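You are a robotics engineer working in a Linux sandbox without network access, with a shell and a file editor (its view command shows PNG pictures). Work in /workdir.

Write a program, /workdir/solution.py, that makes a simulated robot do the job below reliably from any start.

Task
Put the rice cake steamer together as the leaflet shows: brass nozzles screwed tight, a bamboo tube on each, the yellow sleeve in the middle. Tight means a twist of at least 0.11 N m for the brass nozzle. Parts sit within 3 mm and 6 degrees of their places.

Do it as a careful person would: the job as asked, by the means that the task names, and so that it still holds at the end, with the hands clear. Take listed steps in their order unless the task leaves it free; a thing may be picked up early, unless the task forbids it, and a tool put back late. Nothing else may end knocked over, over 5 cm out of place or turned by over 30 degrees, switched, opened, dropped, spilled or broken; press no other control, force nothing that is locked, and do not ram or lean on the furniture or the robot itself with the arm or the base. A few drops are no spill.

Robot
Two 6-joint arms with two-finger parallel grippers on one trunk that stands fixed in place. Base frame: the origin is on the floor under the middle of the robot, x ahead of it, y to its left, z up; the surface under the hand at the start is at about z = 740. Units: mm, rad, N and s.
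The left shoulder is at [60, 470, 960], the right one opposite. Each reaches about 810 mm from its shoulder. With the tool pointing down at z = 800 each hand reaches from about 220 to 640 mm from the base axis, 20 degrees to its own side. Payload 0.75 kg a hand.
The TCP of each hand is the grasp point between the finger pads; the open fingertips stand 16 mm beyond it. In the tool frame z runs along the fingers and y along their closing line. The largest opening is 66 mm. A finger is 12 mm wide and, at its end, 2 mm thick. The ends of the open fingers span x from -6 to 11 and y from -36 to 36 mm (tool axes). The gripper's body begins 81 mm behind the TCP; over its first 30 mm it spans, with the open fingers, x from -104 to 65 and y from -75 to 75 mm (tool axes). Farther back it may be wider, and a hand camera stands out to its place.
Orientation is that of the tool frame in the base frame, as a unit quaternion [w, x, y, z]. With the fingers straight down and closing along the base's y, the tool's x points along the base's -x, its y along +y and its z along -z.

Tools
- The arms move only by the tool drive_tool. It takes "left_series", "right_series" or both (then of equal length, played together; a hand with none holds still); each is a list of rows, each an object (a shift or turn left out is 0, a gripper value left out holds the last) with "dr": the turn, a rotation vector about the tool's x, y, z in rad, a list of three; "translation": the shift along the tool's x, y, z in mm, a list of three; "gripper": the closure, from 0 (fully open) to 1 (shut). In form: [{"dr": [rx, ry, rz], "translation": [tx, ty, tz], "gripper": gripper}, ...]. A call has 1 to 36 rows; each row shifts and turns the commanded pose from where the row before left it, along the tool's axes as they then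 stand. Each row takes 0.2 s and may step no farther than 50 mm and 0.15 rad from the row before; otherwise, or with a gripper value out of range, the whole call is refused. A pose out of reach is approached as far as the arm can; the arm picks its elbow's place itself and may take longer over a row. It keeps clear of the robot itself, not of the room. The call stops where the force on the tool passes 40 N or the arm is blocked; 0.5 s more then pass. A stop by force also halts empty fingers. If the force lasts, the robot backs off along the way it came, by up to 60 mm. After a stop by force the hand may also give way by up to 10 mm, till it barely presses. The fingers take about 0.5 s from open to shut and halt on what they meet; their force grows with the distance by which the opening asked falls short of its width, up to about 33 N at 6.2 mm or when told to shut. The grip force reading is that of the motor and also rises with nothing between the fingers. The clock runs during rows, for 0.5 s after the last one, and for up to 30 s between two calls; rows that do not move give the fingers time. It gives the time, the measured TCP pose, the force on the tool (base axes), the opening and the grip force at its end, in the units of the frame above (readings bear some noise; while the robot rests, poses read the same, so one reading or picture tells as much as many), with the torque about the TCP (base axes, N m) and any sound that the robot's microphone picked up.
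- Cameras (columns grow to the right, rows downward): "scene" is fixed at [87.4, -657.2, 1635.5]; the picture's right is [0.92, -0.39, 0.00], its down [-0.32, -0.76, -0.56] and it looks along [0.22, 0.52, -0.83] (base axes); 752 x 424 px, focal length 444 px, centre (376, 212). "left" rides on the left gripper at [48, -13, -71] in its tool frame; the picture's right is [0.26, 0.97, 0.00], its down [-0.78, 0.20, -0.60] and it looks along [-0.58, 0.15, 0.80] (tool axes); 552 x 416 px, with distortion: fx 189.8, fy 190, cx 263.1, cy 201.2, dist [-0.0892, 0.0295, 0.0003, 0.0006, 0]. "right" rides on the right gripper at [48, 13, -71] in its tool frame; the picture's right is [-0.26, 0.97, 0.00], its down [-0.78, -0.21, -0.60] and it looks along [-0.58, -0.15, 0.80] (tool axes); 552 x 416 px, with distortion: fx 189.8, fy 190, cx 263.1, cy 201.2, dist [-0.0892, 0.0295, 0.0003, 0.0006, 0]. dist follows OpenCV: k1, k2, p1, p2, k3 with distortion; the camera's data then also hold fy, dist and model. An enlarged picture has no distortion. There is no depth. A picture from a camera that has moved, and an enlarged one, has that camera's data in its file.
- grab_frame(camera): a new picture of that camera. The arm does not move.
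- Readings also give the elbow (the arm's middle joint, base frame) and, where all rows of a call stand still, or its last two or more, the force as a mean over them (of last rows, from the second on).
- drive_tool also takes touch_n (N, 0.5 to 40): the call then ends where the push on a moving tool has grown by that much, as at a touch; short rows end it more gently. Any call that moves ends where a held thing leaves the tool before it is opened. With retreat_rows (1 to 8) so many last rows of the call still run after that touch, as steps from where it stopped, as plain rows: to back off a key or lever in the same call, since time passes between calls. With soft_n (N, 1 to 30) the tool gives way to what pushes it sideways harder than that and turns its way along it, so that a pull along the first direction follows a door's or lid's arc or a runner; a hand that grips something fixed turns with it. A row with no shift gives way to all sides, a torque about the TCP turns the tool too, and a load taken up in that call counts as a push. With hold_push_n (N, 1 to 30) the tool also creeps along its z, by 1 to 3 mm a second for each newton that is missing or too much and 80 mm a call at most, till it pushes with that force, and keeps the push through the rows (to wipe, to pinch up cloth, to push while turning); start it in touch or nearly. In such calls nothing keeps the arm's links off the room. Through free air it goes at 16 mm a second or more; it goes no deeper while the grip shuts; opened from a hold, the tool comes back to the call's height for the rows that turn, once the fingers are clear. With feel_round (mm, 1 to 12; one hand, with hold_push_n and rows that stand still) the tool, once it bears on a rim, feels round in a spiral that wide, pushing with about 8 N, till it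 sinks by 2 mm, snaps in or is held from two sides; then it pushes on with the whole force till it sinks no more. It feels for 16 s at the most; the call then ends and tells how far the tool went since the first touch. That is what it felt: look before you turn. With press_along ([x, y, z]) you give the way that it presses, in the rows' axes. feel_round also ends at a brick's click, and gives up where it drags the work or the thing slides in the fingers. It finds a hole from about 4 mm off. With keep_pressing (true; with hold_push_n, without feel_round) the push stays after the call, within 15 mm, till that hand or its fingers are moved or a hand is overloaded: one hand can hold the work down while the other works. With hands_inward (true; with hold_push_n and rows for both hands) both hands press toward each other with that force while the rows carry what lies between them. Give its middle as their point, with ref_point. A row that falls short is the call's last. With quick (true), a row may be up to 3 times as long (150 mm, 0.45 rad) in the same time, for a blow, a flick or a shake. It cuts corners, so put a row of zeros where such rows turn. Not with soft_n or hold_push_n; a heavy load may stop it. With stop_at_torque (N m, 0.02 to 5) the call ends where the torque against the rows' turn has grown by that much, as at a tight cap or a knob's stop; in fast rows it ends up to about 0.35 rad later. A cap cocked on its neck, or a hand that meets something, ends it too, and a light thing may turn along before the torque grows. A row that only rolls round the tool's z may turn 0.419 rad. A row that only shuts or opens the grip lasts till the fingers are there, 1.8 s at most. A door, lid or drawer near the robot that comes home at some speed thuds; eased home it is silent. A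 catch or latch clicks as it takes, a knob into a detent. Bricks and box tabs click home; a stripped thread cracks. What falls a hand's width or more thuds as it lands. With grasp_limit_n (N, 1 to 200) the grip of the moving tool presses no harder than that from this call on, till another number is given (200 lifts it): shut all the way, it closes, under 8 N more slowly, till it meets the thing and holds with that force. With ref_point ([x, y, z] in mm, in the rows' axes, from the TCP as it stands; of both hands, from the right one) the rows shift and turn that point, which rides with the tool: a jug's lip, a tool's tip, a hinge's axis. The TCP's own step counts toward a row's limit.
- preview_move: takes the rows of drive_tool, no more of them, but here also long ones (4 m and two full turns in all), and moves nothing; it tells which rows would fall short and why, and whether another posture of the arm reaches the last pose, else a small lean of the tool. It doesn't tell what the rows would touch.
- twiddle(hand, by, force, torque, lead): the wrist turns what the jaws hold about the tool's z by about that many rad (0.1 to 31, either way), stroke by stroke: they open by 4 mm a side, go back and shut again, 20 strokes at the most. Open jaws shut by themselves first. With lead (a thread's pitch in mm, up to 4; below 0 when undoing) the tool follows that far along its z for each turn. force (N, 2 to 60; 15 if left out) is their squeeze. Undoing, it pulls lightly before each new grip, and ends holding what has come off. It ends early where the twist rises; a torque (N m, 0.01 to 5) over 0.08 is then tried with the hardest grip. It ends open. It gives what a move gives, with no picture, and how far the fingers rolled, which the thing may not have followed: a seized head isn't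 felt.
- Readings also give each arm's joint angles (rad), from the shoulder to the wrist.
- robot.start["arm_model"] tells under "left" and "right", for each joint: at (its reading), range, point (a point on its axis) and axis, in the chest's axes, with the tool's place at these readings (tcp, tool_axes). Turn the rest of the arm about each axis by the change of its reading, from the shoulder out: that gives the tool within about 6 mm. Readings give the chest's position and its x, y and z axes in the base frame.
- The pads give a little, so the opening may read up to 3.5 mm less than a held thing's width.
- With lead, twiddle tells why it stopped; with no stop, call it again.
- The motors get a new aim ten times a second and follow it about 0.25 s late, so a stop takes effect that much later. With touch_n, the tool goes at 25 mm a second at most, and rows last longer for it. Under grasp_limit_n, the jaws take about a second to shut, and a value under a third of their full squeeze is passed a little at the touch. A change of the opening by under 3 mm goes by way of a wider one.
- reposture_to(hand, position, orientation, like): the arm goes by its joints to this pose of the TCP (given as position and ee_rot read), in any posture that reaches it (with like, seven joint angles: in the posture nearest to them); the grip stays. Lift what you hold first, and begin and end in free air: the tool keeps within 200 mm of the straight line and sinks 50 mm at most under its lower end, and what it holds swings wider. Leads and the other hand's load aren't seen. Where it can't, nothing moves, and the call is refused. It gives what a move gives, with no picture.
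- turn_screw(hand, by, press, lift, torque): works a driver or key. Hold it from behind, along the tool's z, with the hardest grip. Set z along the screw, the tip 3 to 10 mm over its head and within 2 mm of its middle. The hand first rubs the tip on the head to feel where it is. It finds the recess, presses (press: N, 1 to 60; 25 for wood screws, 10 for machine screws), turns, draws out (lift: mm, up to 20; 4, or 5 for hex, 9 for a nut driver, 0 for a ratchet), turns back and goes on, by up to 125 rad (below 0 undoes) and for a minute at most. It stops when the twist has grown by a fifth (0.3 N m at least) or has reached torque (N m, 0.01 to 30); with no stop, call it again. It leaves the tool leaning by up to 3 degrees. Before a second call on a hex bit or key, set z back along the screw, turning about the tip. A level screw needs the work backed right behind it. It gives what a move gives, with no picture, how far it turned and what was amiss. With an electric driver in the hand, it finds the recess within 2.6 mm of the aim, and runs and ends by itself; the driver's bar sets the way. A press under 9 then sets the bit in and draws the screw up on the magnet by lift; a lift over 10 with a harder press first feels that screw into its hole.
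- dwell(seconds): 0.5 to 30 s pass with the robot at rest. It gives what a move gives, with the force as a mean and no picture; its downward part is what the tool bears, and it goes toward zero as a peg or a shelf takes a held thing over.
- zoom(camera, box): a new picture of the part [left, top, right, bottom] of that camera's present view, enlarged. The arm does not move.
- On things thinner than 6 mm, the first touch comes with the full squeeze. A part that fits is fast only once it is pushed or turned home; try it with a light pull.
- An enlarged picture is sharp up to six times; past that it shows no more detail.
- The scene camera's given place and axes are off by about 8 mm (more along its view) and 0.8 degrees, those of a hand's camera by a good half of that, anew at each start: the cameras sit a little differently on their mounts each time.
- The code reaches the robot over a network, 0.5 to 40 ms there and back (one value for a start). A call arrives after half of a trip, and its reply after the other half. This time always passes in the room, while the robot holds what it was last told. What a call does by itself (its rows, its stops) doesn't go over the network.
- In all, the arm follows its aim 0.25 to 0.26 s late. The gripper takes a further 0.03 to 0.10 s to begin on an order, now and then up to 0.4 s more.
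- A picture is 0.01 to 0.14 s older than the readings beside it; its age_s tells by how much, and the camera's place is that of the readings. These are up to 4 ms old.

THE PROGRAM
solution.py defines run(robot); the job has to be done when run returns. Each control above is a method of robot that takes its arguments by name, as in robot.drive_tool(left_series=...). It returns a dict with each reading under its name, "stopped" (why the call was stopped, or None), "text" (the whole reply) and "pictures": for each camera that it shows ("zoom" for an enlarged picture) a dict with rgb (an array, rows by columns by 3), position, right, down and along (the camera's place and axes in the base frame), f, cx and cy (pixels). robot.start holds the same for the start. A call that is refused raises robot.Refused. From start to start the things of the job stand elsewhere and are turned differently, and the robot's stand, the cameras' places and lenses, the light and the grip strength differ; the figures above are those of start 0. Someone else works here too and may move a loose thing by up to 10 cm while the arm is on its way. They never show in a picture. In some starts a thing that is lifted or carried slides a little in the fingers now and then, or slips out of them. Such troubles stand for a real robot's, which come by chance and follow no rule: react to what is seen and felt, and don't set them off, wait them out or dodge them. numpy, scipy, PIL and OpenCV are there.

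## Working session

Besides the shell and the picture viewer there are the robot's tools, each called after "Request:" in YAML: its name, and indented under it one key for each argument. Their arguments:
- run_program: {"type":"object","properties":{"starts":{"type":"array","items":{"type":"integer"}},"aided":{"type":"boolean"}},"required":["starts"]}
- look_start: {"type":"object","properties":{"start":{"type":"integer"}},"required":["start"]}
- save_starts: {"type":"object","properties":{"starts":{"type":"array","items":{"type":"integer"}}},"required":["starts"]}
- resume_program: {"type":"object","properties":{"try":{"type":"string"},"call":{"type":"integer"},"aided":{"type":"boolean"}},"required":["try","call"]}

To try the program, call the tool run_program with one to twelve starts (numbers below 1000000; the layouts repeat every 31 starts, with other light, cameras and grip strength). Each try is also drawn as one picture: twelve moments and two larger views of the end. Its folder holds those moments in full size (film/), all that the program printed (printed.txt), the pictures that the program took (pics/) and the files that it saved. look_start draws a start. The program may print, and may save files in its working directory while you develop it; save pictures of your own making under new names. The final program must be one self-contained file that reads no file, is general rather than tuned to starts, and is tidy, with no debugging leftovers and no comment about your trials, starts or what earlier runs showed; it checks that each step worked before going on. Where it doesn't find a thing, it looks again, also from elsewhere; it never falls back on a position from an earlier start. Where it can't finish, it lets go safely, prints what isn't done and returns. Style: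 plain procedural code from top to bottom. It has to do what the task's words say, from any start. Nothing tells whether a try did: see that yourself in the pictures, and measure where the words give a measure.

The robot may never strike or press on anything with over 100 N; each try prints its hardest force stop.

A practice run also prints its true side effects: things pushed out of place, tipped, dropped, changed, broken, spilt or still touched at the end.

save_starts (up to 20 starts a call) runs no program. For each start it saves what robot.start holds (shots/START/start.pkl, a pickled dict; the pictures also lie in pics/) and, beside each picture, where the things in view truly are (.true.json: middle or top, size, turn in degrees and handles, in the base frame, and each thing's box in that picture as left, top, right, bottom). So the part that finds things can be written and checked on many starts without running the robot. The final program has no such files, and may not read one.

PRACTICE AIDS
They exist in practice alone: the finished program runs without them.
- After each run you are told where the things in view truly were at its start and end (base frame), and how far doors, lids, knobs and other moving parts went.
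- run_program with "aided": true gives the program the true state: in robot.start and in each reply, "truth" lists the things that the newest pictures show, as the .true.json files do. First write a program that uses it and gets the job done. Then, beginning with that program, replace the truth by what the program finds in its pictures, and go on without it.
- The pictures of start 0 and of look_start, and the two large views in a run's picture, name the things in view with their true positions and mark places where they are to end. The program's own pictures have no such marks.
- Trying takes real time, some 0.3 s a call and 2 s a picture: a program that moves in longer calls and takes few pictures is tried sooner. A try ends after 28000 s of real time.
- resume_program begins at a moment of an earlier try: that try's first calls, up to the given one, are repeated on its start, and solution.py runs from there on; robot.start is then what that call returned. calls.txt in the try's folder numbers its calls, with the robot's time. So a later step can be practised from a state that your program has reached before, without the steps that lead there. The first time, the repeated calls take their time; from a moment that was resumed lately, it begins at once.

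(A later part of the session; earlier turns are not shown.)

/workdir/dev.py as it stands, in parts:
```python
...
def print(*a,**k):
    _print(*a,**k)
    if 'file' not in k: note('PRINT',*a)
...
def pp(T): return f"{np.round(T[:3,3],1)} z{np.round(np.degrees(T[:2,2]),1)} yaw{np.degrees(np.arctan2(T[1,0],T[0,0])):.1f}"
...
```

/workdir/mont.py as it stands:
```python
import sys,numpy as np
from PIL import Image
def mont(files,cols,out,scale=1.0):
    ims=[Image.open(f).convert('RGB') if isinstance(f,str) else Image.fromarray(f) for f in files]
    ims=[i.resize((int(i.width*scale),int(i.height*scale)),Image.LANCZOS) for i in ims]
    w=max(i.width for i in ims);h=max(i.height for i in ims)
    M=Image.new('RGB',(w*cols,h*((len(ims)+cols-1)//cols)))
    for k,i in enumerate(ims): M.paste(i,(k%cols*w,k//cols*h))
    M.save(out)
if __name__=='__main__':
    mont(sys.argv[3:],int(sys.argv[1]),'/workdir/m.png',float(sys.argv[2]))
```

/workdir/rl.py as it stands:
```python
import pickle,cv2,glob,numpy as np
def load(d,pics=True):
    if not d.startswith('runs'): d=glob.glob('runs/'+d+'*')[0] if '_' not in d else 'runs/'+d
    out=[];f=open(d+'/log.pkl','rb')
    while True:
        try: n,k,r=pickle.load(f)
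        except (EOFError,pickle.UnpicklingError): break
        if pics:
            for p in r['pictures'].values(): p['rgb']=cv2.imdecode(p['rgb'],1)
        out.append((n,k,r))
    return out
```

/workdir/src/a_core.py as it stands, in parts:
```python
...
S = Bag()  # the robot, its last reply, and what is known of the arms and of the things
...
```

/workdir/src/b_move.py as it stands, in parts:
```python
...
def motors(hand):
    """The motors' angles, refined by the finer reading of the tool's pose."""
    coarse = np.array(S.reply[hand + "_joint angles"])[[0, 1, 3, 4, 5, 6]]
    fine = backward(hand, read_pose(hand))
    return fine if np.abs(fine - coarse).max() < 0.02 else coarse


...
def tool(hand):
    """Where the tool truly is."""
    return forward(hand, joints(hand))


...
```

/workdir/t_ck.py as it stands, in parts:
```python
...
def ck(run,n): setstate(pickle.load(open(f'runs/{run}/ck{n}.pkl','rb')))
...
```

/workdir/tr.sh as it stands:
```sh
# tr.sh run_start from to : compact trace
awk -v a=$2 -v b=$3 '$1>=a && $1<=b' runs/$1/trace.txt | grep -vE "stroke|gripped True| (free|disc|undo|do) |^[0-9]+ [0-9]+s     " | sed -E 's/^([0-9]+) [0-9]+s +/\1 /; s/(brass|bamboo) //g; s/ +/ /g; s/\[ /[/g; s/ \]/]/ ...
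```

```bash
cd /workdir && for s in 1 3 7 10 11 12 13 14 15; do echo "== $s"; grep -E "PRINT While|EVENT|seated" runs/026_start$s/trace.txt | cut -c1-190 | head -12; done; sh tr.sh 026_start7 380 640 | tail -32
```

```text
== 1
127 203s   seated True 1.3 0.2 [375.9  22.1 740.6] z[0. 0.] yaw78.6 TRUE [374, 20, 772] 79 T0
537 694s PRINT While screwing a nozzle tight: the left arm fell short.
606 796s   seated True 1.0 0.5 [375.6  21.  742. ] z[ 0. -0.] yaw77.9 TRUE [376, 20, 772] 78 T0
724 945s PRINT While putting the tubes on: the right hand has no clear way.
807 1061s   seated True 1.1 0.4 [377.7  21.1 739.6] z[-0.  0.] yaw77.4 TRUE [376, 20, 772] 78 T0
983 1294s   seated True 1.0 0.0 [377.5  22.6 740.8] z[0. 0.] yaw77.6 TRUE [376, 20, 772] 78 T0
== 3
157 232s   seated True 2.6 0.3 [391.8  27.3 736.9] z[0. 0.] yaw101.0 TRUE [391, 27, 772] -79 T0
306 411s EVENT stopped in row 10 (left hand): the held thing left the tool; the commanded pose is now the measured one None
306 414s PRINT While putting the nozzles on: the left arm was stopped.
374 512s   seated True 2.3 0.7 [389.9  24.7 740.2] z[ 0. -0.] yaw100.0 TRUE [390, 24, 772] -80 T0
872 1139s   seated True 3.3 0.2 [388.4  28.7 739.4] z[0. 0.] yaw100.8 TRUE [386, 27, 772] -79 T0
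== 7
120 187s   seated True 3.9 0.3 [447.6 166.3 738. ] z[-0.  0.] yaw91.4 TRUE [451, 163, 772] -89 T0
409 506s PRINT While putting the nozzles on: the brass nozzle isn't seen where it should be.
478 603s   seated True 2.1 0.3 [440.3 167.1 741.8] z[-0. -0.] yaw88.7 TRUE [445, 166, 772] -91 T0
484 616s PRINT While putting the nozzles on: the brass nozzle isn't seen where it should be.
553 716s   seated True 3.0 0.7 [442.7 169.3 738.9] z[0. 0.] yaw88.9 TRUE [445, 166, 772] -91 T0
558 724s PRINT While putting the nozzles on: the brass nozzle isn't seen where it should be.
627 841s   seated True 2.2 0.1 [440.5 167.2 741.9] z[-0. -0.] yaw88.7 TRUE [445, 166, 772] -91 T0
632 850s PRINT While putting the nozzles on: the brass nozzle isn't seen where it should be.
701 954s   seated True 1.7 0.1 [442.9 170.6 740.9] z[0. 0.] yaw88.8 TRUE [445, 166, 772] -91 T0
706 962s PRINT While putting the nozzles on: the brass nozzle isn't seen where it should be.
775 1077s   seated False 0.6 0.5 [442.5 169.2 741. ] z[0. 0.] yaw88.7 TRUE [445, 166, 772] -91 T0
779 1086s   seated True 4.4 1.1 [440.  169.5 738.2] z[-0. -0.] yaw88.9 TRUE [445, 166, 772] -91 T0
== 10
109 162s   seated True 0.9 0.8 [442.2 -38.  743.8] z[ 0. -0.] yaw94.1 TRUE [441, -41, 772] -86 T0
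743 948s   seated True 1.7 0.9 [442.9 -38.1 742.3] z[ 0. -0.] yaw93.2 TRUE [441, -41, 772] -87 T0
== 11
94 149s EVENT stopped in row 1 (right hand): the held thing left the tool; the commanded pose is now the measured one None
94 149s PRINT While drawing the boiler within reach: the right arm was stopped.
215 332s   seated True 2.4 0.3 [374.7 -44.  740.9] z[0. 0.] yaw79.7 TRUE [373, -40, 772] 80 T0
221 342s PRINT While putting the nozzles on: the brass nozzle isn't seen where it should be.
290 444s   seated True 2.5 0.5 [375.1 -42.7 742.2] z[ 0. -0.] yaw79.8 TRUE [373, -40, 772] 80 T0
931 1238s   seated True 1.5 0.6 [370.2 -44.  741.5] z[0. 0.] yaw80.4 TRUE [369, -40, 772] 81 T0
== 12
126 198s EVENT stopped in row 1 (left hand): the held thing left the tool; the commanded pose is now the measured one None
126 199s PRINT While putting the lid on: the left arm was stopped.
236 364s   seated True 2.7 0.4 [392.1 -24.4 738.5] z[-0.  0.] yaw90.6 TRUE [399, -24, 772] -89 T0
944 1204s   seated True 3.1 0.4 [389.4 -30.2 739.9] z[0. 0.] yaw89.2 TRUE [395, -30, 772] -90 T0
== 13
181 291s   seated True 0.9 0.4 [392.4 -28.1 740.9] z[ 0. -0.] yaw79.3 TRUE [397, -30, 772] -101 T0
819 1076s   seated True 1.5 0.3 [390.8 -30.3 740.5] z[ 0. -0.] yaw78.9 TRUE [395, -32, 772] -101 T0
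== 14
148 226s   seated True 1.8 0.2 [397.3  82.9 739.6] z[0. 0.] yaw48.5 TRUE [403, 80, 772] -132 T0
805 1021s   seated True 1.4 0.2 [397.6  81.7 740.6] z[-0.  0.] yaw48.3 TRUE [404, 79, 772] -132 T0
== 15
152 234s   seated True 4.1 0.6 [385.  -28.5 737.7] z[ 0. -0.] yaw91.5 TRUE [377, -27, 772] -89 T0
789 1015s   seated True 2.8 0.6 [381.3 -27.9 738.7] z[ 0. -0.] yaw91.0 TRUE [374, -26, 772] -88 T0
474 STEP checking the steamer lid 1.2
478 meas lid [440. 169.2 798.9] z[0.2 -0.2] yaw88 d [-1.5 0.2 2.3] 0.59 TRUE [445,167,811] -92 T0
478 seated True 2.1 0.3 [440.3 167.1 741.8] yaw88 TRUE [445,166,772] -91 T0
478 in place nozzle True 0.62 TRUE [445,167,826] 86 T0
478 in place nozzle True 0.53 TRUE [443,97,826] -173 T0
478 STEP nozzles on lid 0.0
478 grasp left nozzle lean 0 cost 0.3 [335.3 542.5 740.] yaw170 to [441.6 239.2 815.4] yaw120
484 meas nozzle [335.3 542.5 740.] yaw0 d [0. 0. 0.] 0.34 TRUE [342,541,767] 129 T0
484 PRINT While nozzles on: the nozzle isn't seen where it should be.
487 STEP looking over the table lid 0.0
549 SURVEY 2 [[-0.4,-0.2,-0.0,-0.2,2.1,1.6],[0.7,0.2,-0.4,-1.5,0.7,0.7]]
549 STEP checking the steamer lid 3.3
553 meas lid [442. 168.7 797.6] z[-0.1 -0.6] yaw88 d [0.6 -0.3 1.3] 0.60 TRUE [445,167,811] -92 T0
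553 seated True 3.0 0.7 [442.7 169.3 738.9] yaw88 TRUE [445,166,772] -91 T0
553 in place nozzle True 0.67 TRUE [445,167,826] 86 T0
553 in place nozzle True 0.72 TRUE [443,97,826] -173 T0
553 STEP nozzles on lid 0.0
553 grasp left nozzle lean 0 cost 0.4 [335. 542.8 740.] yaw80 to [443.5 238.6 814.1] yaw30
558 meas nozzle [335. 542.8 740.] yaw-0 d [0. 0. 0.] 0.38 TRUE [342,541,767] 129 T0
558 PRINT While nozzles on: the nozzle isn't seen where it should be.
561 STEP looking over the table lid 0.0
623 SURVEY 3 [[-0.4,-0.2,-0.0,-0.2,2.1,1.6],[0.7,0.2,-0.4,-1.5,0.7,0.7]]
623 STEP checking the steamer lid 1.5
627 meas lid [440.4 169.3 799.] z[0.1 -0.1] yaw88 d [-1.3 1.3 1.7] 0.59 TRUE [445,167,811] -92 T0
627 seated True 2.2 0.1 [440.5 167.2 741.9] yaw88 TRUE [445,166,772] -91 T0
627 in place nozzle True 0.62 TRUE [445,167,826] 86 T0
627 in place nozzle True 0.55 TRUE [443,97,826] -173 T0
627 STEP nozzles on lid 0.0
627 grasp left nozzle lean 0 cost 0.4 [335.5 543.7 740.] yaw-100 to [442. 239.3 815.5] yaw-150
632 meas nozzle [335.5 543.7 740.] yaw-0 d [0. 0. 0.] 0.33 TRUE [342,541,767] 129 T0
632 PRINT While nozzles on: the nozzle isn't seen where it should be.
635 STEP looking over the table lid 0.0
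```

```bash
cd /workdir && grep -E "^63 " runs/026_start7/trace.txt | grep nozzle; python mont.py 3 1 runs/026_start7/d0409_nozzle.jpg runs/026_start7/d0484_nozzle.jpg runs/026_start7/d0558_nozzle.jpg; sh tr.sh 026_start11 60 230; sh tr.sh 026_start12 100 240
```

```text
63 80s     brass nozzle None [387.4 458.6 750. ] z[0. 0.] yaw-0.0
63 80s     brass nozzle None [324.7 248.5 740. ] z[0. 0.] yaw0.0
63 80s     brass nozzle None [334.7 542.4 740. ] z[0. 0.] yaw0.0
63 SURVEY 0 [[-0.1,-0.0,-0.3,1.8,-1.8,-1.8],[-0.0,-0.0,-0.2,-1.9,1.3,-4.7]]
63 STEP drawing the boiler within reach 
63 grasp right tube lean 35 cost 2.2 [315.6 -189.1 740.] yaw-40 to [585. -225. 740.] yaw-40
68 meas tube [315.9 -189.2 743.2] yaw-0 d [0.3 -0.1 3.2] 0.77 TRUE [316,-185,795] 53 T0
77 meas tube [585.7 -223.9 756.7] z[-0.1 -0.3] yaw-39 d [0.2 0.1 -0.4] 0.81 TRUE [586,-217,809] 59 T0
87 lowered 1.1 in 10 at entry 0.7 end 1.3 [0.6,0.3,10.9]
91 meas tube [585.3 -224. 740.5] yaw0 d [-0.9 0.9 0.5] 0.60 TRUE [585,-216,795] 67 T0
91 STEP drawing the boiler within reach 
91 grasp right boiler lean 0 cost 0.5 [507.5 -107.1 740.] yaw23 to 
94 EVENT stopped in row 1 (right hand): the held thing left the tool; the commanded pose is now the measured one None
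94 PRINT While drawing the boiler within reach: the right arm was stopped.
96 STEP looking over the table 
158 SURVEY 1 [[-0.1,-0.0,-0.3,1.8,-1.8,-1.8],[-0.0,-0.0,-0.2,-1.9,1.3,-4.7]]
158 STEP drawing the boiler within reach 
158 grasp right boiler lean 0 cost 0.5 [506.2 -106.8 740.] yaw23 to 
162 meas boiler [505.9 -106.7 741.3] yaw23 d [-0.3 0.1 1.3] 0.73 TRUE [506,-101,772] 24 T0
179 meas boiler [373.6 -44.7 741.2] yaw79 d [-2.6 0.9 1.2] 0.74 TRUE [373,-40,772] 80 T0
179 STEP lid on 
179 grasp left lid lean 0 cost 0.4 [534.9 186.4 750.] yaw75 to [373.6 -44.7 798.2] yaw79
184 meas lid [534.4 187. 751.2] z[-0.1 0.3] yaw75 d [-0.5 0.6 1.2] 0.82 TRUE [530,192,764] -104 T0
193 meas boiler [374. -43.5 740.9] yaw79 d [0.4 1.2 -0.3] 0.85 TRUE [373,-40,772] 80 T0
197 meas lid [374.6 -42.1 819.] z[0.3 0.] yaw79 d [-0.8 0.6 -0.8] 0.76 TRUE [373,-39,832] -100 T1
208 lowered 0.8 in 11 at entry 0.5 end 1.4 [1.5,-1.3,9.7]
210 STEP checking the steamer lid 1.6
215 meas lid [373.9 -45.8 799.9] z[0.3 -0.1] yaw79 d [-1.4 -1.7 1.3] 0.64 TRUE [374,-40,811] -100 T0
215 seated True 2.4 0.3 [374.7 -44. 740.9] yaw79 TRUE [373,-40,772] 80 T0
215 STEP nozzles on lid 0.0
215 grasp left nozzle lean 30 cost 1.9 [457.3 355.8 747.3] z[5.9 20.2] yaw73 to [361.4 -114.7 816.4] yaw-40
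221 meas nozzle [457.3 355.8 747.3] z[5.9 20.2] yaw90 d [0. 0. 0.] 0.08 TRUE [545,377,757] 21 T0
221 PRINT While nozzles on: the nozzle isn't seen where it should be.
224 STEP looking over the table lid 0.0
114 meas boiler [392.7 -21.9 739.8] yaw90 d [0.1 0.2 -0.2] 0.64 TRUE [398,-23,772] -90 T0
114 STEP lid on 
114 grasp left lid lean 0 cost 0.4 [451.2 266.6 750.] yaw88 to [392.7 -21.9 796.8] yaw90
119 meas lid [450.7 266.1 751.1] z[-0.2 0.3] yaw88 d [-0.6 -0.5 1.1] 0.80 TRUE [459,266,764] -91 T0
126 EVENT stopped in row 1 (left hand): the held thing left the tool; the commanded pose is now the measured one None
126 PRINT While lid on: the left arm was stopped.
128 STEP looking over the table 
190 SURVEY 1 [[0.1,-0.3,0.3,-0.2,1.9,-1.2],[0.2,-0.3,0.1,-0.9,1.9,4.4]]
190 STEP lid on 
190 grasp left lid lean 0 cost 0.4 [427.6 269.3 750.] yaw87 to [389.4 -23.4 797.] yaw90
194 meas lid [426.6 270.5 750.7] z[-0.3 0.2] yaw87 d [-1.1 1.2 0.7] 0.78 TRUE [435,269,764] -92 T0
205 meas boiler [390.1 -23.1 739.8] yaw90 d [0.8 0.4 -0.2] 0.77 TRUE [398,-23,772] -90 T0
209 meas lid [392.2 -25.5 826.6] z[-0.8 -0.2] yaw89 d [-0.7 -0.1 1.] 0.81 TRUE [401,-26,842] -90 T0
230 lowered -1.5 in 18 at entry 1.2 end 1.0 [-7.9,11.9,11.6]
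232 STEP checking the steamer lid 2.3
236 meas lid [392. -24.8 797.5] z[-0.3 -0.4] yaw90 d [1.4 -0.8 2.2] 0.73 TRUE [400,-25,811] -89 T0
236 seated True 2.7 0.4 [392.1 -24.4 738.5] yaw90 TRUE [399,-24,772] -89 T0
236 STEP nozzles on lid 0.0
236 grasp right nozzle lean 0 cost 0.2 [361.9 -225.2 750.] yaw-50 to [392.8 -94.8 814.] yaw-40
```

View /workdir/m.png

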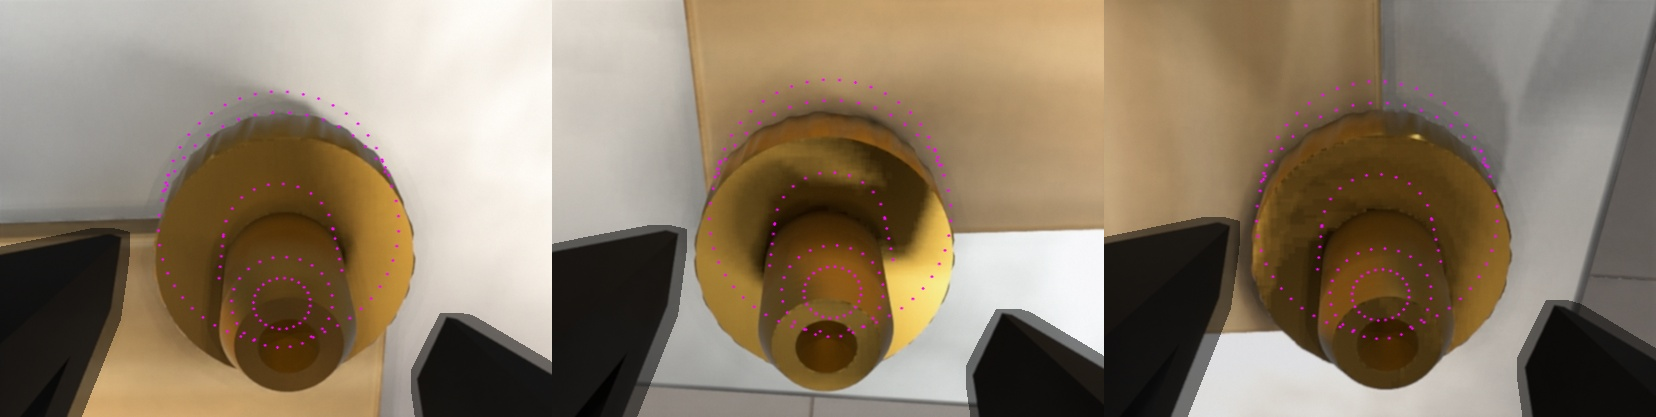

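```bash
cd /workdir && cat t_calls.py; python t_calls.py 026_start11 89 96; python t_calls.py 026_start12 120 128; python t_calls.py 026_start3 299 308; sh tr.sh 026_start3 285 385
```

```text
import sys
exec(open('off.py').read())
L=load(sys.argv[1],False);a,b=int(sys.argv[2]),int(sys.argv[3])
for i in range(a,b+1):
    n,k,r=L[i]
    if n!='drive_tool': print(i,n);continue
    h='left' if 'left_series' in k else 'right';S.reply=r;T=read_pose(h)
    d=sum(np.array(x.get('translation',[0,0,0])) for x in k[h+'_series'])
    g=[x['gripper'] for x in k[h+'_series'] if 'gripper' in x]
    print(i,h[0],len(k[h+'_series']),'cmd',(T[:3,:3]@d).round(1),'at',place(T).round(1),'F',r[h+'_wrist_force'],'w',r[h+'_opening'],np.round(g,2) if g else '',r['stopped'] or '')
89 r 8 cmd [ 4.3  2.7 69.4] at [ 578.6 -221.8  862.1] F [0.8, 0.2, -4.0] w 51.7  
90 dwell
91 zoom
92 r 1 cmd [0. 0. 0.] at [ 578.7 -221.4  863.7] F [0.3, 0.3, 0.5] w 27.6 [0.61] 
93 r 6 cmd [ 0.9  0.  42.2] at [ 579.4 -222.6  905.4] F [0.4, -0.1, -3.2] w 25.6  
94 r 13 cmd [ -4.8  80.4 -47.5] at [ 579.3 -222.4  905.5] F [2.6, 2.2, -0.1] w 25.6  stopped in row 1 (right hand): the held thing left the tool; the commanded pose is now the measured one
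95 r 1 cmd [0. 0. 0.] at [ 579.2 -222.3  905.3] F [2.3, 1.7, 0.0] w 41.9 [0.37] 
96 r 17 cmd [-139.1 -336.5   90.8] at [ 252.7 -461.9 1049.9] F [4.2, -0.5, 1.8] w 41.9  
120 l 2 cmd [ 3.   1.  13.4] at [408.6 263.6 827.3] F [5.4, -2.6, -2.1] w 31.0  
121 l 8 cmd [ -4.7   0.9 -49.9] at [408.  263.4 789.2] F [1.4, 0.3, 3.3] w 31.0  
122 l 2 cmd [-1.3  0.4 -7.5] at [406.9 262.9 781.2] F [1.4, -0.6, 2.6] w 31.0  
123 l 2 cmd [ 2.6 -0.4  8. ] at [406.  264.2 780.3] F [5.7, -2.7, -2.9] w 31.0  
124 l 1 cmd [0. 0. 0.] at [405.9 264.2 780.4] F [4.1, -2.4, 0.4] w 7.5 [1.] 
125 l 8 cmd [ 2.9 -0.5 71.1] at [402.2 265.7 846. ] F [-0.2, 0.1, -3.9] w 0.0  
126 l 15 cmd [  58.8 -202.    34. ] at [403.  266.  846.3] F [-0.9, 0.8, 0.2] w 0.0  stopped in row 1 (left hand): the held thing left the tool; the commanded pose is now the measured one
127 l 1 cmd [0. 0. 0.] at [402.8 265.5 846.3] F [1.2, -1.0, -0.1] w 16.0 [0.76] 
128 l 21 cmd [-266.    42.3  201.6] at [ 258.3  470.4 1050.4] F [5.1, -1.1, 2.1] w 16.0  
299 dwell
300 zoom
301 l 2 cmd [ 7.3 -0.2  8.9] at [359.4 353.4 807.6] F [0.6, -0.9, -3.4] w 42.3  
302 l 6 cmd [ -7.    0.5 -29.2] at [359.8 352.6 787.1] F [1.2, 0.0, 2.9] w 42.3  
303 l 2 cmd [-0.1 -0.1 -5. ] at [360.1 352.6 781.8] F [2.0, 0.3, 2.5] w 42.3  
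304 l 1 cmd [0. 0. 0.] at [360.1 352.5 781.7] F [1.2, -0.5, 7.1] w 16.8 [1.] 
305 l 6 cmd [ 7.3 -1.3 50.3] at [358.7 352.8 822.2] F [-0.2, -0.5, -5.9] w 16.8  
306 l 17 cmd [  33.3 -348.2   56.6] at [431.1 204.8 846.9] F [6.6, -4.0, -1.4] w 0.0  stopped in row 10 (left hand): the held thing left the tool; the commanded pose is now the measured one
307 l 1 cmd [0. 0. 0.] at [430.9 205.3 847.1] F [4.7, -4.0, -2.9] w 16.1 [0.76] 
308 l 15 cmd [-221.6  256.2  190.5] at [ 252.9  478.1 1048.7] F [3.4, 0.0, 1.4] w 16.1  
292 meas nozzle [401.9 -46.8 809.8] z[-0.2 -0.1] yaw100 d [-0.6 -0.7 -0.3] 0.92 TRUE [402,-45,826] 55 T0
292 STEP nozzles on lid 0.0
292 grasp left nozzle lean 0 cost 0.4 [357.1 354.3 750.] yaw0 to [388.7 21.9 813.7] yaw-30
300 meas nozzle [357.7 354.8 750.4] yaw-0 d [0.6 0.5 0.4] 0.82 TRUE [359,354,767] 6 T0
306 EVENT stopped in row 10 (left hand): the held thing left the tool; the commanded pose is now the measured one None
306 PRINT While nozzles on: the left arm was stopped.
308 STEP looking over the table lid 0.0
370 SURVEY 1 [[-1.1,-0.2,-0.2,2.4,1.3,-1.8],[0.8,-0.1,-0.1,-2.1,-0.4,-0.1]]
370 STEP checking the steamer lid 2.4
374 meas lid [389.1 25.4 798.2] z[0. -0.7] yaw99 d [-1.3 1.4 2.7] 0.59 TRUE [390,24,811] -80 T0
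374 seated True 2.3 0.7 [389.9 24.7 740.2] yaw100 TRUE [390,24,772] -80 T0
374 in place nozzle True 0.50 TRUE [402,-45,826] 55 T0
374 STEP nozzles on lid 0.0
374 grasp left nozzle lean 0 cost 0.3 [396.1 296. 750.] yaw-170 to [389.1 25.4 814.7] yaw160
379 meas nozzle [394.5 295.8 750.8] yaw-0 d [-1.6 -0.1 0.8] 0.87 TRUE [397,295,767] 0 T0
```

```bash
cd /workdir && cat > t_x.py <<'E'
import sys
exec(open('t_ck.py').read())
run,c,a,b=sys.argv[1],int(sys.argv[2]),int(sys.argv[3]),int(sys.argv[4])
ck(run,c);L=load(run,False)
for i in range(a,b+1):
    n,k,r=L[i]
    if n!='drive_tool': continue
    h='left' if 'left_series' in k else 'right';S.reply=r
    print(i,h,len(k[h+'_series']),pp(tool(h)),motors(h),r[h+'_wrist_force'],r[h+'_opening'],r['text'][:200].replace('\n',' ') if 'reach' in r['text'] else '')
E
python t_x.py 026_start11 91 85 93; sh tr.sh 026_start1 500 545; python t_x.py 026_start1 127 530 538;  python t_x.py 026_start8 432 530 538; sh tr.sh 026_start1 690 830
```

```text
85 right 2 [ 584.9 -225.1  829.7] z[ 25.2 -21.1] yaw140.0 [ 0.63  0.86  1.13 -0.64  1.08  1.7 ] [-5.2, -4.2, 5.8] 27.1 
86 right 2 [ 585.2 -224.3  829.4] z[ 25.6 -21.3] yaw140.6 [ 0.63  0.86  1.13 -0.65  1.08  1.7 ] [-4.0, -2.2, 7.7] 27.0 
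87 right 2 [ 585.8 -224.2  829.5] z[ 25.5 -21.4] yaw140.7 [ 0.63  0.86  1.12 -0.65  1.08  1.7 ] [0.6, 0.3, 10.9] 27.0 
88 right 1 [ 582.4 -225.1  821.1] z[ 24.4 -21.5] yaw140.6 [ 0.63  0.87  1.12 -0.64  1.08  1.7 ] [-0.3, 0.6, 2.2] 51.7 
89 right 8 [ 580.3 -228.4  866.9] z[ 23.5 -22. ] yaw140.8 [ 0.63  0.8   1.09 -0.6   1.18  1.63] [0.8, 0.2, -4.0] 51.7 
92 right 1 [ 580.4 -228.   868.5] z[ 23.4 -21.8] yaw140.8 [ 0.63  0.8   1.09 -0.59  1.18  1.62] [0.3, 0.3, 0.5] 27.6 
93 right 6 [ 580.6 -229.5  910.2] z[ 23.6 -22. ] yaw140.6 [ 0.63  0.75  1.04 -0.58  1.26  1.56] [0.4, -0.1, -3.2] 25.6 
500 meas nozzle [391.4 89.3 811.6] z[0.2 0.2] yaw77 d [0. -0.3 -1.5] 0.91 TRUE [390,89,826] 167 T0
523 meas nozzle [392. 89.4 810.9] z[0.2 0.2] yaw77 d [0.6 0. -0.7] 0.90 TRUE [391,89,826] 19 T0
537 PRINT While screwing a nozzle tight: the left arm fell short.
540 STEP looking over the table lid 1.3
530 left 2 [391.6  89.6 829.9] z[-0.2 -0. ] yaw-82.5 [0.86 0.68 1.33 0.   1.14 2.57] [-0.2, 0.4, 2.3] 37.9 
531 left 2 [391.5  89.5 829.9] z[-0.2 -0. ] yaw-84.6 [0.86 0.68 1.33 0.   1.14 2.54] [-1.2, 0.8, 3.2] 37.7 
532 left 2 [391.6  89.6 829.8] z[-0.2 -0. ] yaw-86.3 [0.86 0.68 1.33 0.   1.14 2.51] [-1.9, 1.6, 4.5] 37.7 
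533 left 2 [391.6  89.6 829.8] z[-0.2 -0.1] yaw-88.7 [0.86 0.68 1.33 0.   1.14 2.46] [-1.8, 2.2, 4.0] 37.7 
534 left 2 [391.6  89.6 829.8] z[-0.2 -0.1] yaw-90.8 [0.86 0.68 1.33 0.   1.14 2.43] [-2.1, 1.9, 3.8] 37.7 
535 left 2 [391.7  89.6 829.8] z[-0.2 -0.1] yaw-92.8 [0.86 0.68 1.33 0.   1.14 2.39] [-1.9, 1.1, 3.8] 37.7 
536 left 2 [391.9  89.8 829.7] z[-0.2  0. ] yaw-94.0 [0.86 0.68 1.33 0.   1.14 2.37] [-1.0, 0.2, 4.6] 37.3 
537 left 1 [392.   90.  829.7] z[-0.2  0. ] yaw-93.9 [0.86 0.68 1.33 0.   1.14 2.37] [0.4, -2.1, -0.4] 56.6 time: 694.2 left_position: [390.8, 89.5, 828.4] left_ee_rot: [0.0, -0.689, 0.725, 0.004] left_wrist_force: [0.4, -2.1, -0.4] left_mean force: [0.49, -0.97, 0.64] left_torque: [0.15, 0.05, -0.03] left_
538 left 1 [392.   89.4 829.5] z[-0.1 -0.2] yaw-93.9 [0.86 0.68 1.34 0.   1.13 2.37] [1.6, -2.1, -1.4] 65.9 
530 right 2 [389.1 -90.2 828.7] z[ 0.1 -0.1] yaw0.5 [ 0.86  0.67  1.35  0.01  1.14 -2.34] [-0.9, -1.5, 3.4] 39.2 
531 right 2 [388.7 -90.2 828.7] z[ 0.1 -0. ] yaw-1.4 [ 0.86  0.67  1.35  0.01  1.14 -2.3 ] [-1.8, -1.5, 3.2] 39.1 
532 right 2 [388.7 -90.1 828.7] z[0.1 0. ] yaw-4.5 [ 0.86  0.67  1.35  0.01  1.13 -2.25] [0.8, 0.9, 4.3] 38.7 
533 right 2 [389.3 -90.3 828.6] z[0.2 0. ] yaw-7.6 [ 0.86  0.67  1.35  0.01  1.13 -2.19] [1.0, 1.2, 2.9] 37.8 
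534 right 2 [389.  -90.2 828.6] z[0.1 0.1] yaw-9.7 [ 0.86  0.67  1.35  0.02  1.13 -2.16] [-4.0, -2.2, 0.6] 37.6 
535 right 2 [388.8 -90.1 828.6] z[0.1 0.1] yaw-10.8 [ 0.86  0.67  1.35  0.02  1.13 -2.14] [-0.5, 0.3, 3.9] 37.7 
536 right 2 [388.8 -90.  828.5] z[ 0.2 -0. ] yaw-12.0 [ 0.86  0.67  1.35  0.01  1.13 -2.12] [0.8, 1.2, 5.2] 37.7 
537 right 1 [388.6 -90.1 828.6] z[ 0. -0.] yaw-12.0 [ 0.86  0.67  1.35  0.01  1.14 -2.12] [-1.6, -2.0, 0.2] 56.5 time: 847.2 left_position: [240.2, 488.8, 1047.8] left_ee_rot: [0.0, 0.029, 0.998, 0.058] left_wrist_force: [-0.5, -0.2, 0.1] left_mean force: [0.22, 0.07, 0.22] left_torque: [0.02, 0.0, -0.05] left_o
538 right 1 [388.3 -90.3 828.4] z[ 0.  -0.1] yaw-12.0 [ 0.86  0.67  1.35  0.01  1.14 -2.12] [-2.8, -3.7, -0.3] 65.7 
697 meas tube [378.4 23.7 858.7] z[1. 0.1] yaw-0 d [-0.1 0.7 0.8] 0.71 TRUE [378,22,913] 78 T0
697 meas nozzle [377.4 22.1 809.9] z[-0. 0.1] yaw77 d [-0.1 0.2 -1.] 0.67 TRUE [376,21,826] -79 T0
710 lowered -0.8 in 12 at entry 3.2 end 0.9 [0.1,0.7,2.4]
714 in place tube True 0.77 TRUE [375,20,875] 77 T0
714 STEP tubes on lid 0.0
714 grasp right tube lean 65 cost 3.9 [480.9 -38.3 756.2] z[22.9 -52.5] yaw113 to [362.7 -46.3 822.9] yaw-20
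720 meas tube [525.4 -139.5 755.8] z[-22.8 52.6] yaw-61 d [0.5 -0.4 0.5] 0.81 TRUE [501,-90,754] -156 T90
724 PRINT While tubes on: the right hand has no clear way.
734 lowered 0.1 in 7 at entry 11.3 end 1.1 [-8.4,-5.4,3.4]
737 STEP looking over the table lid 0.0
802 SURVEY 2 [[-0.2,-0.3,0.2,0.1,-0.3,-1.2],[-1.0,-0.1,-0.3,2.7,0.1,0.8]]
802 STEP checking the steamer lid 5.1
807 meas lid [377.6 22.1 796.8] z[-0.3 0.2] yaw77 d [-0.2 1.4 1.7] 0.70 TRUE [376,21,811] -102 T0
807 seated True 1.1 0.4 [377.7 21.1 739.6] yaw77 TRUE [376,20,772] 78 T0
807 in place tube True 0.71 TRUE [392,89,875] -67 T0
807 in place tube True 0.60 TRUE [375,20,875] 77 T0
807 in place nozzle True 0.57 TRUE [361,-48,826] -82 T0
807 STEP tubes on lid 0.0
807 grasp right tube lean 65 cost 9.1 [481.4 -37.7 754.1] z[22.9 -52.5] yaw-66 to [510. -45. 740.] yaw90
813 meas tube [482.1 -37.8 755.2] z[23.1 -52.4] yaw-66 d [0.6 -0.1 1.1] 0.80 TRUE [502,-89,754] -156 T90
824 meas tube [509.7 -46.4 761.] z[-0.1 0.5] yaw89 d [-0.7 -2.3 1.2] 0.83 TRUE [508,-47,814] -71 T180
```

```bash
cd /workdir && cat > t_txt.py <<'E'
import sys
exec(open('off.py').read())
L=load(sys.argv[1],False)
for i in map(int,sys.argv[2:]): print(i,L[i][1],'\n',L[i][2]['text'].split('chest axes')[-1][-500:])
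E
python t_txt.py 026_start1 537; python t_txt.py 026_start8 537; grep -h "stroke" runs/026_start{1,8,10,11}/trace.txt | cut -c1-230
```

```text
537 {'left_series': [{'gripper': 0.1515151515151515}]} 
 : [[1.0, 0.0, 0.0], [0.0, 1.0, 0.0], [0.0, 0.0, 1.0]]
537 {'right_series': [{'gripper': 0.1515151515151515}]} 
 : [[1.0, 0.0, 0.0], [0.0, 1.0, 0.0], [0.0, 0.0, 1.0]]
174 272s   stroke run_down right 0.86 False idle -0.01/-0.01 [2 2 5 3 4 6 0] [ 1.1 -0.8 -0.9] 16.6 32.7
196 296s   stroke run_down right 1.72 False idle -0.00/-0.01 [0 4 4 6 3 1 1] [-0.7  1.7 -1.3] 17.2 32.6
215 317s   stroke run_down right 2.58 False idle 0.01/-0.00 [-1 -2  3  0  2 -1 -2] [ 0.7  0.1 -1.8] 16.8 33.0
238 340s   stroke run_down right 3.01 True idle 0.02/0.00 [ 1  3 -1  1  0  3 14 15] [-0.5 -0.2 -0.7] 17.2 32.7
255 358s   stroke tighten right 3.02 True idle -0.01/0.00 [13 40] [0.  0.3 0.1] 37.9 32.7
315 438s   stroke run_down left 0.86 False idle 0.07/0.07 [ 1 -1  2  1 -3  1  1] [ 0.9 -0.  -1.5] 16.8 33.1
337 463s   stroke run_down left 1.72 False idle 0.02/0.04 [ 3 -1 -1  1  3  1  0] [ 0.8  0.6 -1.5] 17.2 32.9
359 488s   stroke run_down left 2.58 False idle 0.02/0.04 [ 1  2 -1  1  1 -2 -1] [-1.5 -0.8 -1.9] 16.4 33.1
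381 512s   stroke run_down left 3.01 True idle 0.04/0.04 [ 3  1  7  2  1  2 11 11] [ 0.1 -0.1 -0.5] 17.0 33.5
401 532s   stroke tighten left 3.04 True idle 0.04/0.04 [13 17 13 19 33] [-0.2  0.1  0.1] 39.1 33.1
455 604s   stroke run_down left 0.86 False idle 0.05/0.04 [ 4  0  0 -1 -2  1 -1] [ 0.  -0.1 -1.5] 17.1 32.8
476 628s   stroke run_down left 1.72 False idle 0.05/0.04 [ 0  1 -1 -5 -5 -2 -1] [-0.2  0.8 -1.3] 16.7 32.9
495 649s   stroke run_down left 2.58 False idle 0.00/0.04 [-3 -2 -2 -4  1 -3 -1] [-0.3 -0.3 -1.5] 16.9 33.1
518 674s   stroke run_down left 3.01 True idle 0.02/0.03 [-2  1 -2  0  1  0  1 19] [-0.5  0.1 -0.7] 16.6 32.7
536 693s   stroke tighten left 3.05 True idle -0.01/0.03 [ 2  5 12 10 13 17 32] [ 0.2 -0.1 -0.2] 37.3 30.2
617 812s   stroke run_down left 3.09 True idle 0.00/0.03 [14] [-0.3 -0.4 -0.2] 16.2 33.0
640 835s   stroke tighten left 3.14 True idle 0.04/0.03 [ 4  9 14 10 15 21 26 33] [0.1 0.  1.2] 37.7 28.2
455 758s   stroke run_down right 0.86 False idle -0.01/-0.01 [6 5 4 5 9 3 8] [ 1.  -1.2 -0.8] 16.7 33.2
473 778s   stroke run_down right 1.72 False idle 0.04/0.02 [ 4  6  2  5  7  0 -1] [ 0.8 -0.5 -1.6] 17.3 33.2
494 802s   stroke run_down right 2.58 False idle 0.05/0.03 [ 3  3 -2  3  1  0  3] [ 0.6 -0.2  0.5] 16.7 32.8
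513 822s   stroke run_down right 2.96 True idle 0.03/0.03 [ 3 -1 -4  0  2  1 16] [ 1.   0.9 -0.7] 17.1 33.4
536 846s   stroke tighten right 3.05 True idle 0.01/0.02 [ 7 18 13 14 13 15 16 20 10  0  4 18 31] [-0.4  0.5 -0.3] 37.7 28.6
627 1003s   stroke run_down right 3.09 True idle 0.03/0.03 [15] [ 0.   0.1 -0.1] 17.1 33.1
642 1019s   stroke tighten right 3.10 True idle 0.07/0.03 [31] [-0.1  0.   0.1] 38.2 32.6
700 1101s   stroke run_down right 0.86 False idle 0.05/0.03 [2 3 5 3 4 0 4] [ 0.8 -0.9 -1.3] 16.9 33.1
722 1126s   stroke run_down right 1.72 False idle 0.04/0.04 [7 3 7 5 6 1 7] [ 0.4 -1.1 -1.8] 17.1 33.0
744 1150s   stroke run_down right 2.58 False idle 0.05/0.04 [3 7 5 6 5 4 4] [ 0.2  0.1 -1.2] 16.5 33.3
770 1177s   stroke run_down right 3.14 True idle 0.05/0.04 [ 3  3  4  4  7  4  9  4  7  5 17] [ 4.  -1.6 -0.5] 16.9 32.5
789 1196s   stroke tighten right 3.19 True idle 0.03/0.04 [-1  6 11 12 13 15 19 21 21] [-0.3  0.5 -0.1] 37.6 30.0
848 1281s   stroke run_down left 0.86 False idle 0.05/0.05 [ 4  3  5  2  0 -1  5] [ 0.  -0.3 -1.6] 16.7 33.7
870 1306s   stroke run_down left 1.72 False idle 0.06/0.06 [3 8 4 2 3 4 4] [-1.  -0.1 -0.9] 16.5 33.2
892 1330s   stroke run_down left 2.58 False idle 0.04/0.05 [1 2 4 7 1 3 2] [-1.  -1.1 -1.4] 17.0 32.6
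912 1351s   stroke run_down left 3.05 True idle 0.09/0.06 [ 5  1 -1  3  3 -2  8 13 17] [ 0.5 -1.3 -0.9] 17.0 33.1
930 1369s   stroke tighten left 3.09 True idle 0.10/0.07 [16 15 10 -2  7 21 36] [ 0.2  0.6 -0.2] 37.6 27.7
157 226s   stroke run_down right 0.86 False idle 0.01/0.01 [3 7 4 5 5 5 7] [1.7 0.2 0.4] 17.4 25.0
179 250s   stroke run_down right 1.72 False idle 0.05/0.03 [ 5  4  4  6  2  2 -1] [ 1.8 -0.7 -1.4] 16.8 24.9
201 274s   stroke run_down right 2.58 False idle -0.00/0.02 [2 2 3 1 5 2 1] [ 0.2  0.  -1.6] 17.2 25.6
222 296s   stroke run_down right 3.05 True idle 0.01/0.02 [ 1  5  6  1  9  6  7 14 20] [ 1.6  0.2 -1. ] 17.1 25.0
244 318s   stroke tighten right 3.11 True idle 0.04/0.02 [22 21 14 16  2  4 10 23 34] [-0.3 -0.2  0.9] 37.6 21.0
302 403s   stroke run_down right 0.86 False idle 0.04/0.02 [3 2 5 4 3 4 1] [ 0.8 -1.1 -0.9] 16.5 25.1
322 426s   stroke run_down right 1.72 False idle 0.03/0.02 [5 5 6 2 4 6 3] [ 0.9 -0.9 -1.4] 17.4 25.1
339 445s   stroke run_down right 2.58 False idle 0.06/0.03 [4 4 5 3 6 8 1] [ 0.7  0.1 -1.6] 16.9 25.5
361 468s   stroke run_down right 2.96 True idle 0.02/0.03 [ 0  2  2  2  4  4 15] [ 1.1  0.9 -1. ] 16.9 24.5
379 487s   stroke tighten right 3.01 True idle 0.03/0.03 [12 13 14 17 16 19 18] [-0.1  0.4 -0.1] 39.1 24.8
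437 560s   stroke run_down left 0.86 False idle 0.04/0.04 [ 0  2  1  5 -1  2  0] [-0.6 -0.7 -1.7] 17.3 24.9
456 581s   stroke run_down left 1.72 False idle 0.03/0.03 [ 2  3  0 -2  1  1 -3] [ 0.3 -1.4 -1.8] 16.8 24.6
478 606s   stroke run_down left 2.58 False idle 0.06/0.04 [ 1 -4 -1 -1 -2  0 -2] [-0.8  0.2 -0.4] 17.4 25.1
502 630s   stroke run_down left 3.05 True idle 0.03/0.04 [ 1  0 -4  0  0 -3  2  6 16] [ 0.5 -0.6 -0.8] 16.6 25.6
530 659s   stroke tighten left 3.13 True idle 0.01/0.03 [14 21 21 18 -1  8  8  7 10 16 14 17 29] [-0.9 -2.1 -0.8] 37.9 21.0
344 527s   stroke run_down right 0.86 False idle -0.02/-0.02 [-2  3  4  5  4  5  4] [ 1.   0.7 -1.8] 17.3 20.0
363 548s   stroke run_down right 1.72 False idle 0.01/-0.01 [0 5 3 7 6 1 5] [ 1.1 -0.6 -1.7] 17.1 20.0
382 569s   stroke run_down right 2.58 False idle -0.01/-0.01 [ 1  5  3  3  4 -1  3] [-0.2 -0.9 -1.7] 17.4 20.1
405 593s   stroke run_down right 3.01 True idle 0.02/-0.00 [ 5  3  4 -1  1  0  4 15] [1.1 0.8 0.8] 16.9 19.8
428 616s   stroke tighten right 3.06 True idle -0.01/-0.00 [-3 -1  9 11 14 15 23 17 20] [ 0.8  0.1 -0.1] 37.7 18.4
484 698s   stroke run_down right 0.86 False idle -0.01/-0.00 [ 6  0 -2 -4  2  2  1] [ 1.5  0.1 -1.2] 17.3 20.2
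506 721s   stroke run_down right 1.72 False idle -0.02/-0.01 [7 2 2 1 3 3 5] [ 1.6 -1.9 -0.6] 16.6 20.3
524 742s   stroke run_down right 2.58 False idle -0.01/-0.01 [-1  3 -2 -1  4  3  0] [ 0.9 -0.5 -1.5] 17.2 19.9
545 763s   stroke run_down right 3.14 True idle -0.00/-0.01 [ 1  2 -4  5 -1  0  1  8  9  3 13] [-0.4 -0.8 -1.9] 16.9 20.2
569 787s   stroke tighten right 3.22 True idle 0.05/-0.00 [ 9 12  8  2 -7  3 12 16 24 25 24] [0.5 0.5 1.1] 38.4 18.1
632 870s   stroke run_down left 0.86 False idle 0.07/0.07 [ 2  1 -3 -2  1  2  0] [-0.8  0.2 -1.4] 16.6 20.1
654 894s   stroke run_down left 1.72 False idle 0.04/0.05 [ 3  0  1  3  0  1 -1] [-1.4  0.2 -1.6] 17.2 19.6
676 918s   stroke run_down left 2.58 False idle 0.04/0.05 [ 4  1 -1  1 -1  0  0] [-0.7  0.3 -1. ] 17.1 20.0
700 943s   stroke run_down left 3.09 True idle 0.03/0.04 [-1  1  5  1  0  0 11 -1 14 14] [ 0.6  0.2 -1.3] 16.9 19.9
714 958s   stroke tighten left 3.11 True idle 0.02/0.04 [16 16 31] [ 0.6  0.3 -0.1] 38.6 19.8
```

```bash
cd /workdir && cat > t_txt.py <<'E'
import sys,re
exec(open('off.py').read())
L=load(sys.argv[1],False)
for i in map(int,sys.argv[2:]): print(i,L[i][1],'\n',[l for l in L[i][2]['text'].split('\n') if not re.match(r'(left_|right_|chest|time)',l)])
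E
python t_txt.py 026_start1 537; python t_txt.py 026_start8 537; python t_txt.py 026_start11 92 93 94;  python t_txt.py 026_start12 124 125 126
```

```text
537 {'left_series': [{'gripper': 0.1515151515151515}]} 
 ["left hand out of reach, approached as far as the arm can: row 1 (row 1: the arm can't take that pose from this posture; short by 0.0 mm and 0.052 rad)", "left joints allow a turn about the tool's z of: [5.411, -0.698]"]
537 {'right_series': [{'gripper': 0.1515151515151515}]} 
 ["right hand out of reach, approached as far as the arm can: row 1 (row 1: the arm can't take that pose from this posture; short by 0.0 mm and 0.052 rad)", "right joints allow a turn about the tool's z of: [5.061, -0.873]"]
92 {'right_series': [{'gripper': 0.6060606060606061}]} 
 ["right joints allow a turn about the tool's z of: [1.396, -4.538]"]
93 {'right_series': [{'translation': [-2.671260101443295, 0.2426978963219426, -3.52838185931256], 'dr': [-0.00025091576260008084, -0.0021337504787792734, -0.0010148726342882755]}, {'translation': [-4.910589070375977, 0.49583929332283105, -8.221396414443802], 'dr': [-0.00023843961050627193, 0.0017379160773051796, 0.00038277275760976363]}, {'translation': [-7.577566664685833, 0.7510621572192235, -11.759027755579098], 'dr': [-0.0004949585597613742, -0.0004256341339419313, -0.0006678351958684519]}, {'translation': [-5.313894019650775, 0.5314864976310787, -8.230266497500793], 'dr': [-0.00034977059316753344, -0.00031779125350216386, -0.0004892052183459981]}, {'translation': [-2.628582395242688, 0.22750143883411056, -3.527226763811143], 'dr': [-0.00014129271986417438, -0.0018862629898042619, -0.0007782759074504835]}, {}]} 
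 ["right joints allow a turn about the tool's z of: [1.396, -4.538]"]
94 {'right_series': [{'translation': [9.254269200206181, -1.6953630543346208, 10.08108469684322], 'dr': [0.02035533221363924, 0.020913121346701917, -0.041655239387401316]}, {'translation': [6.346357074431353, 0.44233669445296186, 0.4784554629724198], 'dr': [0.0037778463098046065, 0.04021818110964463, -0.07231809958801458]}, {'translation': [9.056828795714523, 1.581359351856463, 0.4837234847261698], 'dr': [-0.0014993565497353567, 0.058089275923441555, -0.10453573856841639]}, {'translation': [8.863398110202866, 2.8518384809949, 0.33992460485512765], 'dr': [-0.00965357793609116, 0.057752563128713415, -0.10603639362545089]}, {'translation': [8.493512034202695, 4.084853854582208, 0.19706059801796982], 'dr': [-0.01769569725923187, 0.0562642436396104, -0.1075763152233517]}, {'translation': [7.955204394081306, 5.256007975323257, 0.05525471290616224], 'dr': [-0.025460850161077974, 0.053653740610881295, -0.10915329516488143]}, {'translation': [7.259908144520864, 6.342583364117189, -0.08536269591729706], 'dr': [-0.032790865702050864, 0.049974528748752314, -0.11076493081074797]}, {'translation': [6.422114305365426, 7.324027361515931, -0.2246516890361363], 'dr': [-0.039537857376504636, 0.045302722013554474, -0.11240863554586498]}, {'translation': [5.458958699080313, 8.18236858996147, -0.3624604282385917], 'dr': [-0.04556752753292778, 0.03973511049742376, -0.11408165041109417]}, {'translation': [4.389750218624727, 8.902553602368755, -0.49862306640670795], 'dr': [-0.05076209811074818, 0.03338670358384794, -0.11578105683752268]}, {'translation': [2.2756701152900405, 6.6228226786014375, -0.36613503348200993], 'dr': [-0.03810096441816562, 0.019228592746622464, -0.08208536207683415]}, {'translation': [0.7264416244518657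, 2.926893757412927, -0.1404706314071973], 'dr': [-0.016874329589865338, 0.007141459306517037, -0.03544465769683574]}, {}]} 
 ["right joints allow a turn about the tool's z of: [1.396, -4.538]", 'stopped in row 1 (right hand): the held thing left the tool; the commanded pose is now the measured one']
124 {'left_series': [{'gripper': 1.0}]} 
 ["left joints allow a turn about the tool's z of: [1.92, -4.014]"]
125 {'left_series': [{'translation': [-1.0603204183373407, 1.8947696465168065, -5.096901506686891], 'dr': [-0.004161394938853087, -0.002360599255629327, -0.00010891093772670668]}, {'translation': [-0.13604827457575652, 0.4456671691983729, -9.810392445134084], 'dr': [-0.00010678303581564334, 0.00017991131891929618, -0.0001867912837188463]}, {'translation': [-0.19168433934081008, 0.6364256353958808, -14.01449717713217], 'dr': [-0.00015086842347073544, 0.0002543180072549109, -0.00028181597538474637]}, {'translation': [-0.18828061921107064, 0.6363420111115943, -14.01390565656061], 'dr': [-0.00014805416824329546, 0.0002497429183004291, -0.00029912985563731]}, {'translation': [-0.18527532154217852, 0.6360773608816999, -14.013130405466086], 'dr': [-0.00014434479580431868, 0.00024367311976300238, -0.00031599112970757455]}, {'translation': [-0.12779230258183816, 0.44520615742590053, -9.808631820650817], 'dr': [-9.837894106470927e-05, 0.0001661997494687066, -0.00023092681411125324]}, {'translation': [-0.05423195300048178, 0.19083428852206907, -4.20354026133441], 'dr': [-4.141034809622558e-05, 6.999145102401195e-05, -0.0001013589152478522]}, {}]} 
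 ["left joints allow a turn about the tool's z of: [1.92, -4.014]"]
126 {'left_series': [{'translation': [-5.6118201133768935, 0.8374192694016074, 7.233136778088351], 'dr': [0.01817116505577307, 0.010419323299137804, 0.003970203865658719]}, {'translation': [-12.572919036080663, 9.219597943237318, -2.7577468174073374], 'dr': [0.00011225944270161919, -0.00026947061859040514, -0.0016804746837337247]}, {'translation': [-18.063114461732226, 11.942836603269711, -3.837117077980338], 'dr': [0.00017213916314077856, -0.00039772120077196933, -0.0024131397269622993]}, {'translation': [-18.100052085207153, 10.46826821444148, -3.7055896683298215], 'dr': [0.0001873496541516776, -0.00041263832889756354, -0.002426868288963152]}, {'translation': [-18.03768260534042, 8.975745050320256, -3.56302382359911], 'dr': [0.00020406534519615795, -0.0004273298051988911, -0.002439530066010069]}, {'translation': [-17.87542227790624, 7.472496074688422, -3.409598337857801], 'dr': [0.00022226661438447452, -0.00044166865656686006, -0.002451094073816694]}, {'translation': [-17.613199163357194, 5.965787571568114, -3.2455246571968246], 'dr': [0.000241924491557667, -0.00045552916217941663, -0.0024615319916645485]}, {'translation': [-17.251454783865015, 4.46288602836978, -3.071047012133249], 'dr': [0.0002630007757039889, -0.00046878753433674686, -0.0024708182335956017]}, {'translation': [-16.791143069335533, 2.9710209404705097, -2.8864424412843164], 'dr': [0.000285448201262061, -0.000481322589563366, -0.002478930012784047]}, {'translation': [-16.233726586795157, 1.4973477414381478, -2.6920207020252747], 'dr': [0.0003092106524650799, -0.0004930164064704516, -0.0024858473988956685]}, {'translation': [-15.581170063468676, 0.04891106364090092, -2.488124064358317], 'dr': [0.0003342234246639963, -0.0005037549669132171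, -0.002491553368280454]}, {'translation': [-14.835931229900048, -1.3673914667646727, -2.275126984780627], 'dr': [0.00036041353128361527, -0.0005134287770844112, -0.002496033846854879]}, {'translation': [-9.89288803249736, -1.783056569527787, -1.460311319882294], 'dr': [0.00026846375034529104, -0.0003645319983637066, -0.0017492280812124526]}, {'translation': [-4.106588075544025, -0.9691317750939561, -0.5913678949472114], 'dr': [0.00011923725884255934, -0.000157397861131537, -0.0007500502692989726]}, {}]} 
 ["left joints allow a turn about the tool's z of: [1.92, -4.014]", 'stopped in row 1 (left hand): the held thing left the tool; the commanded pose is now the measured one']
```

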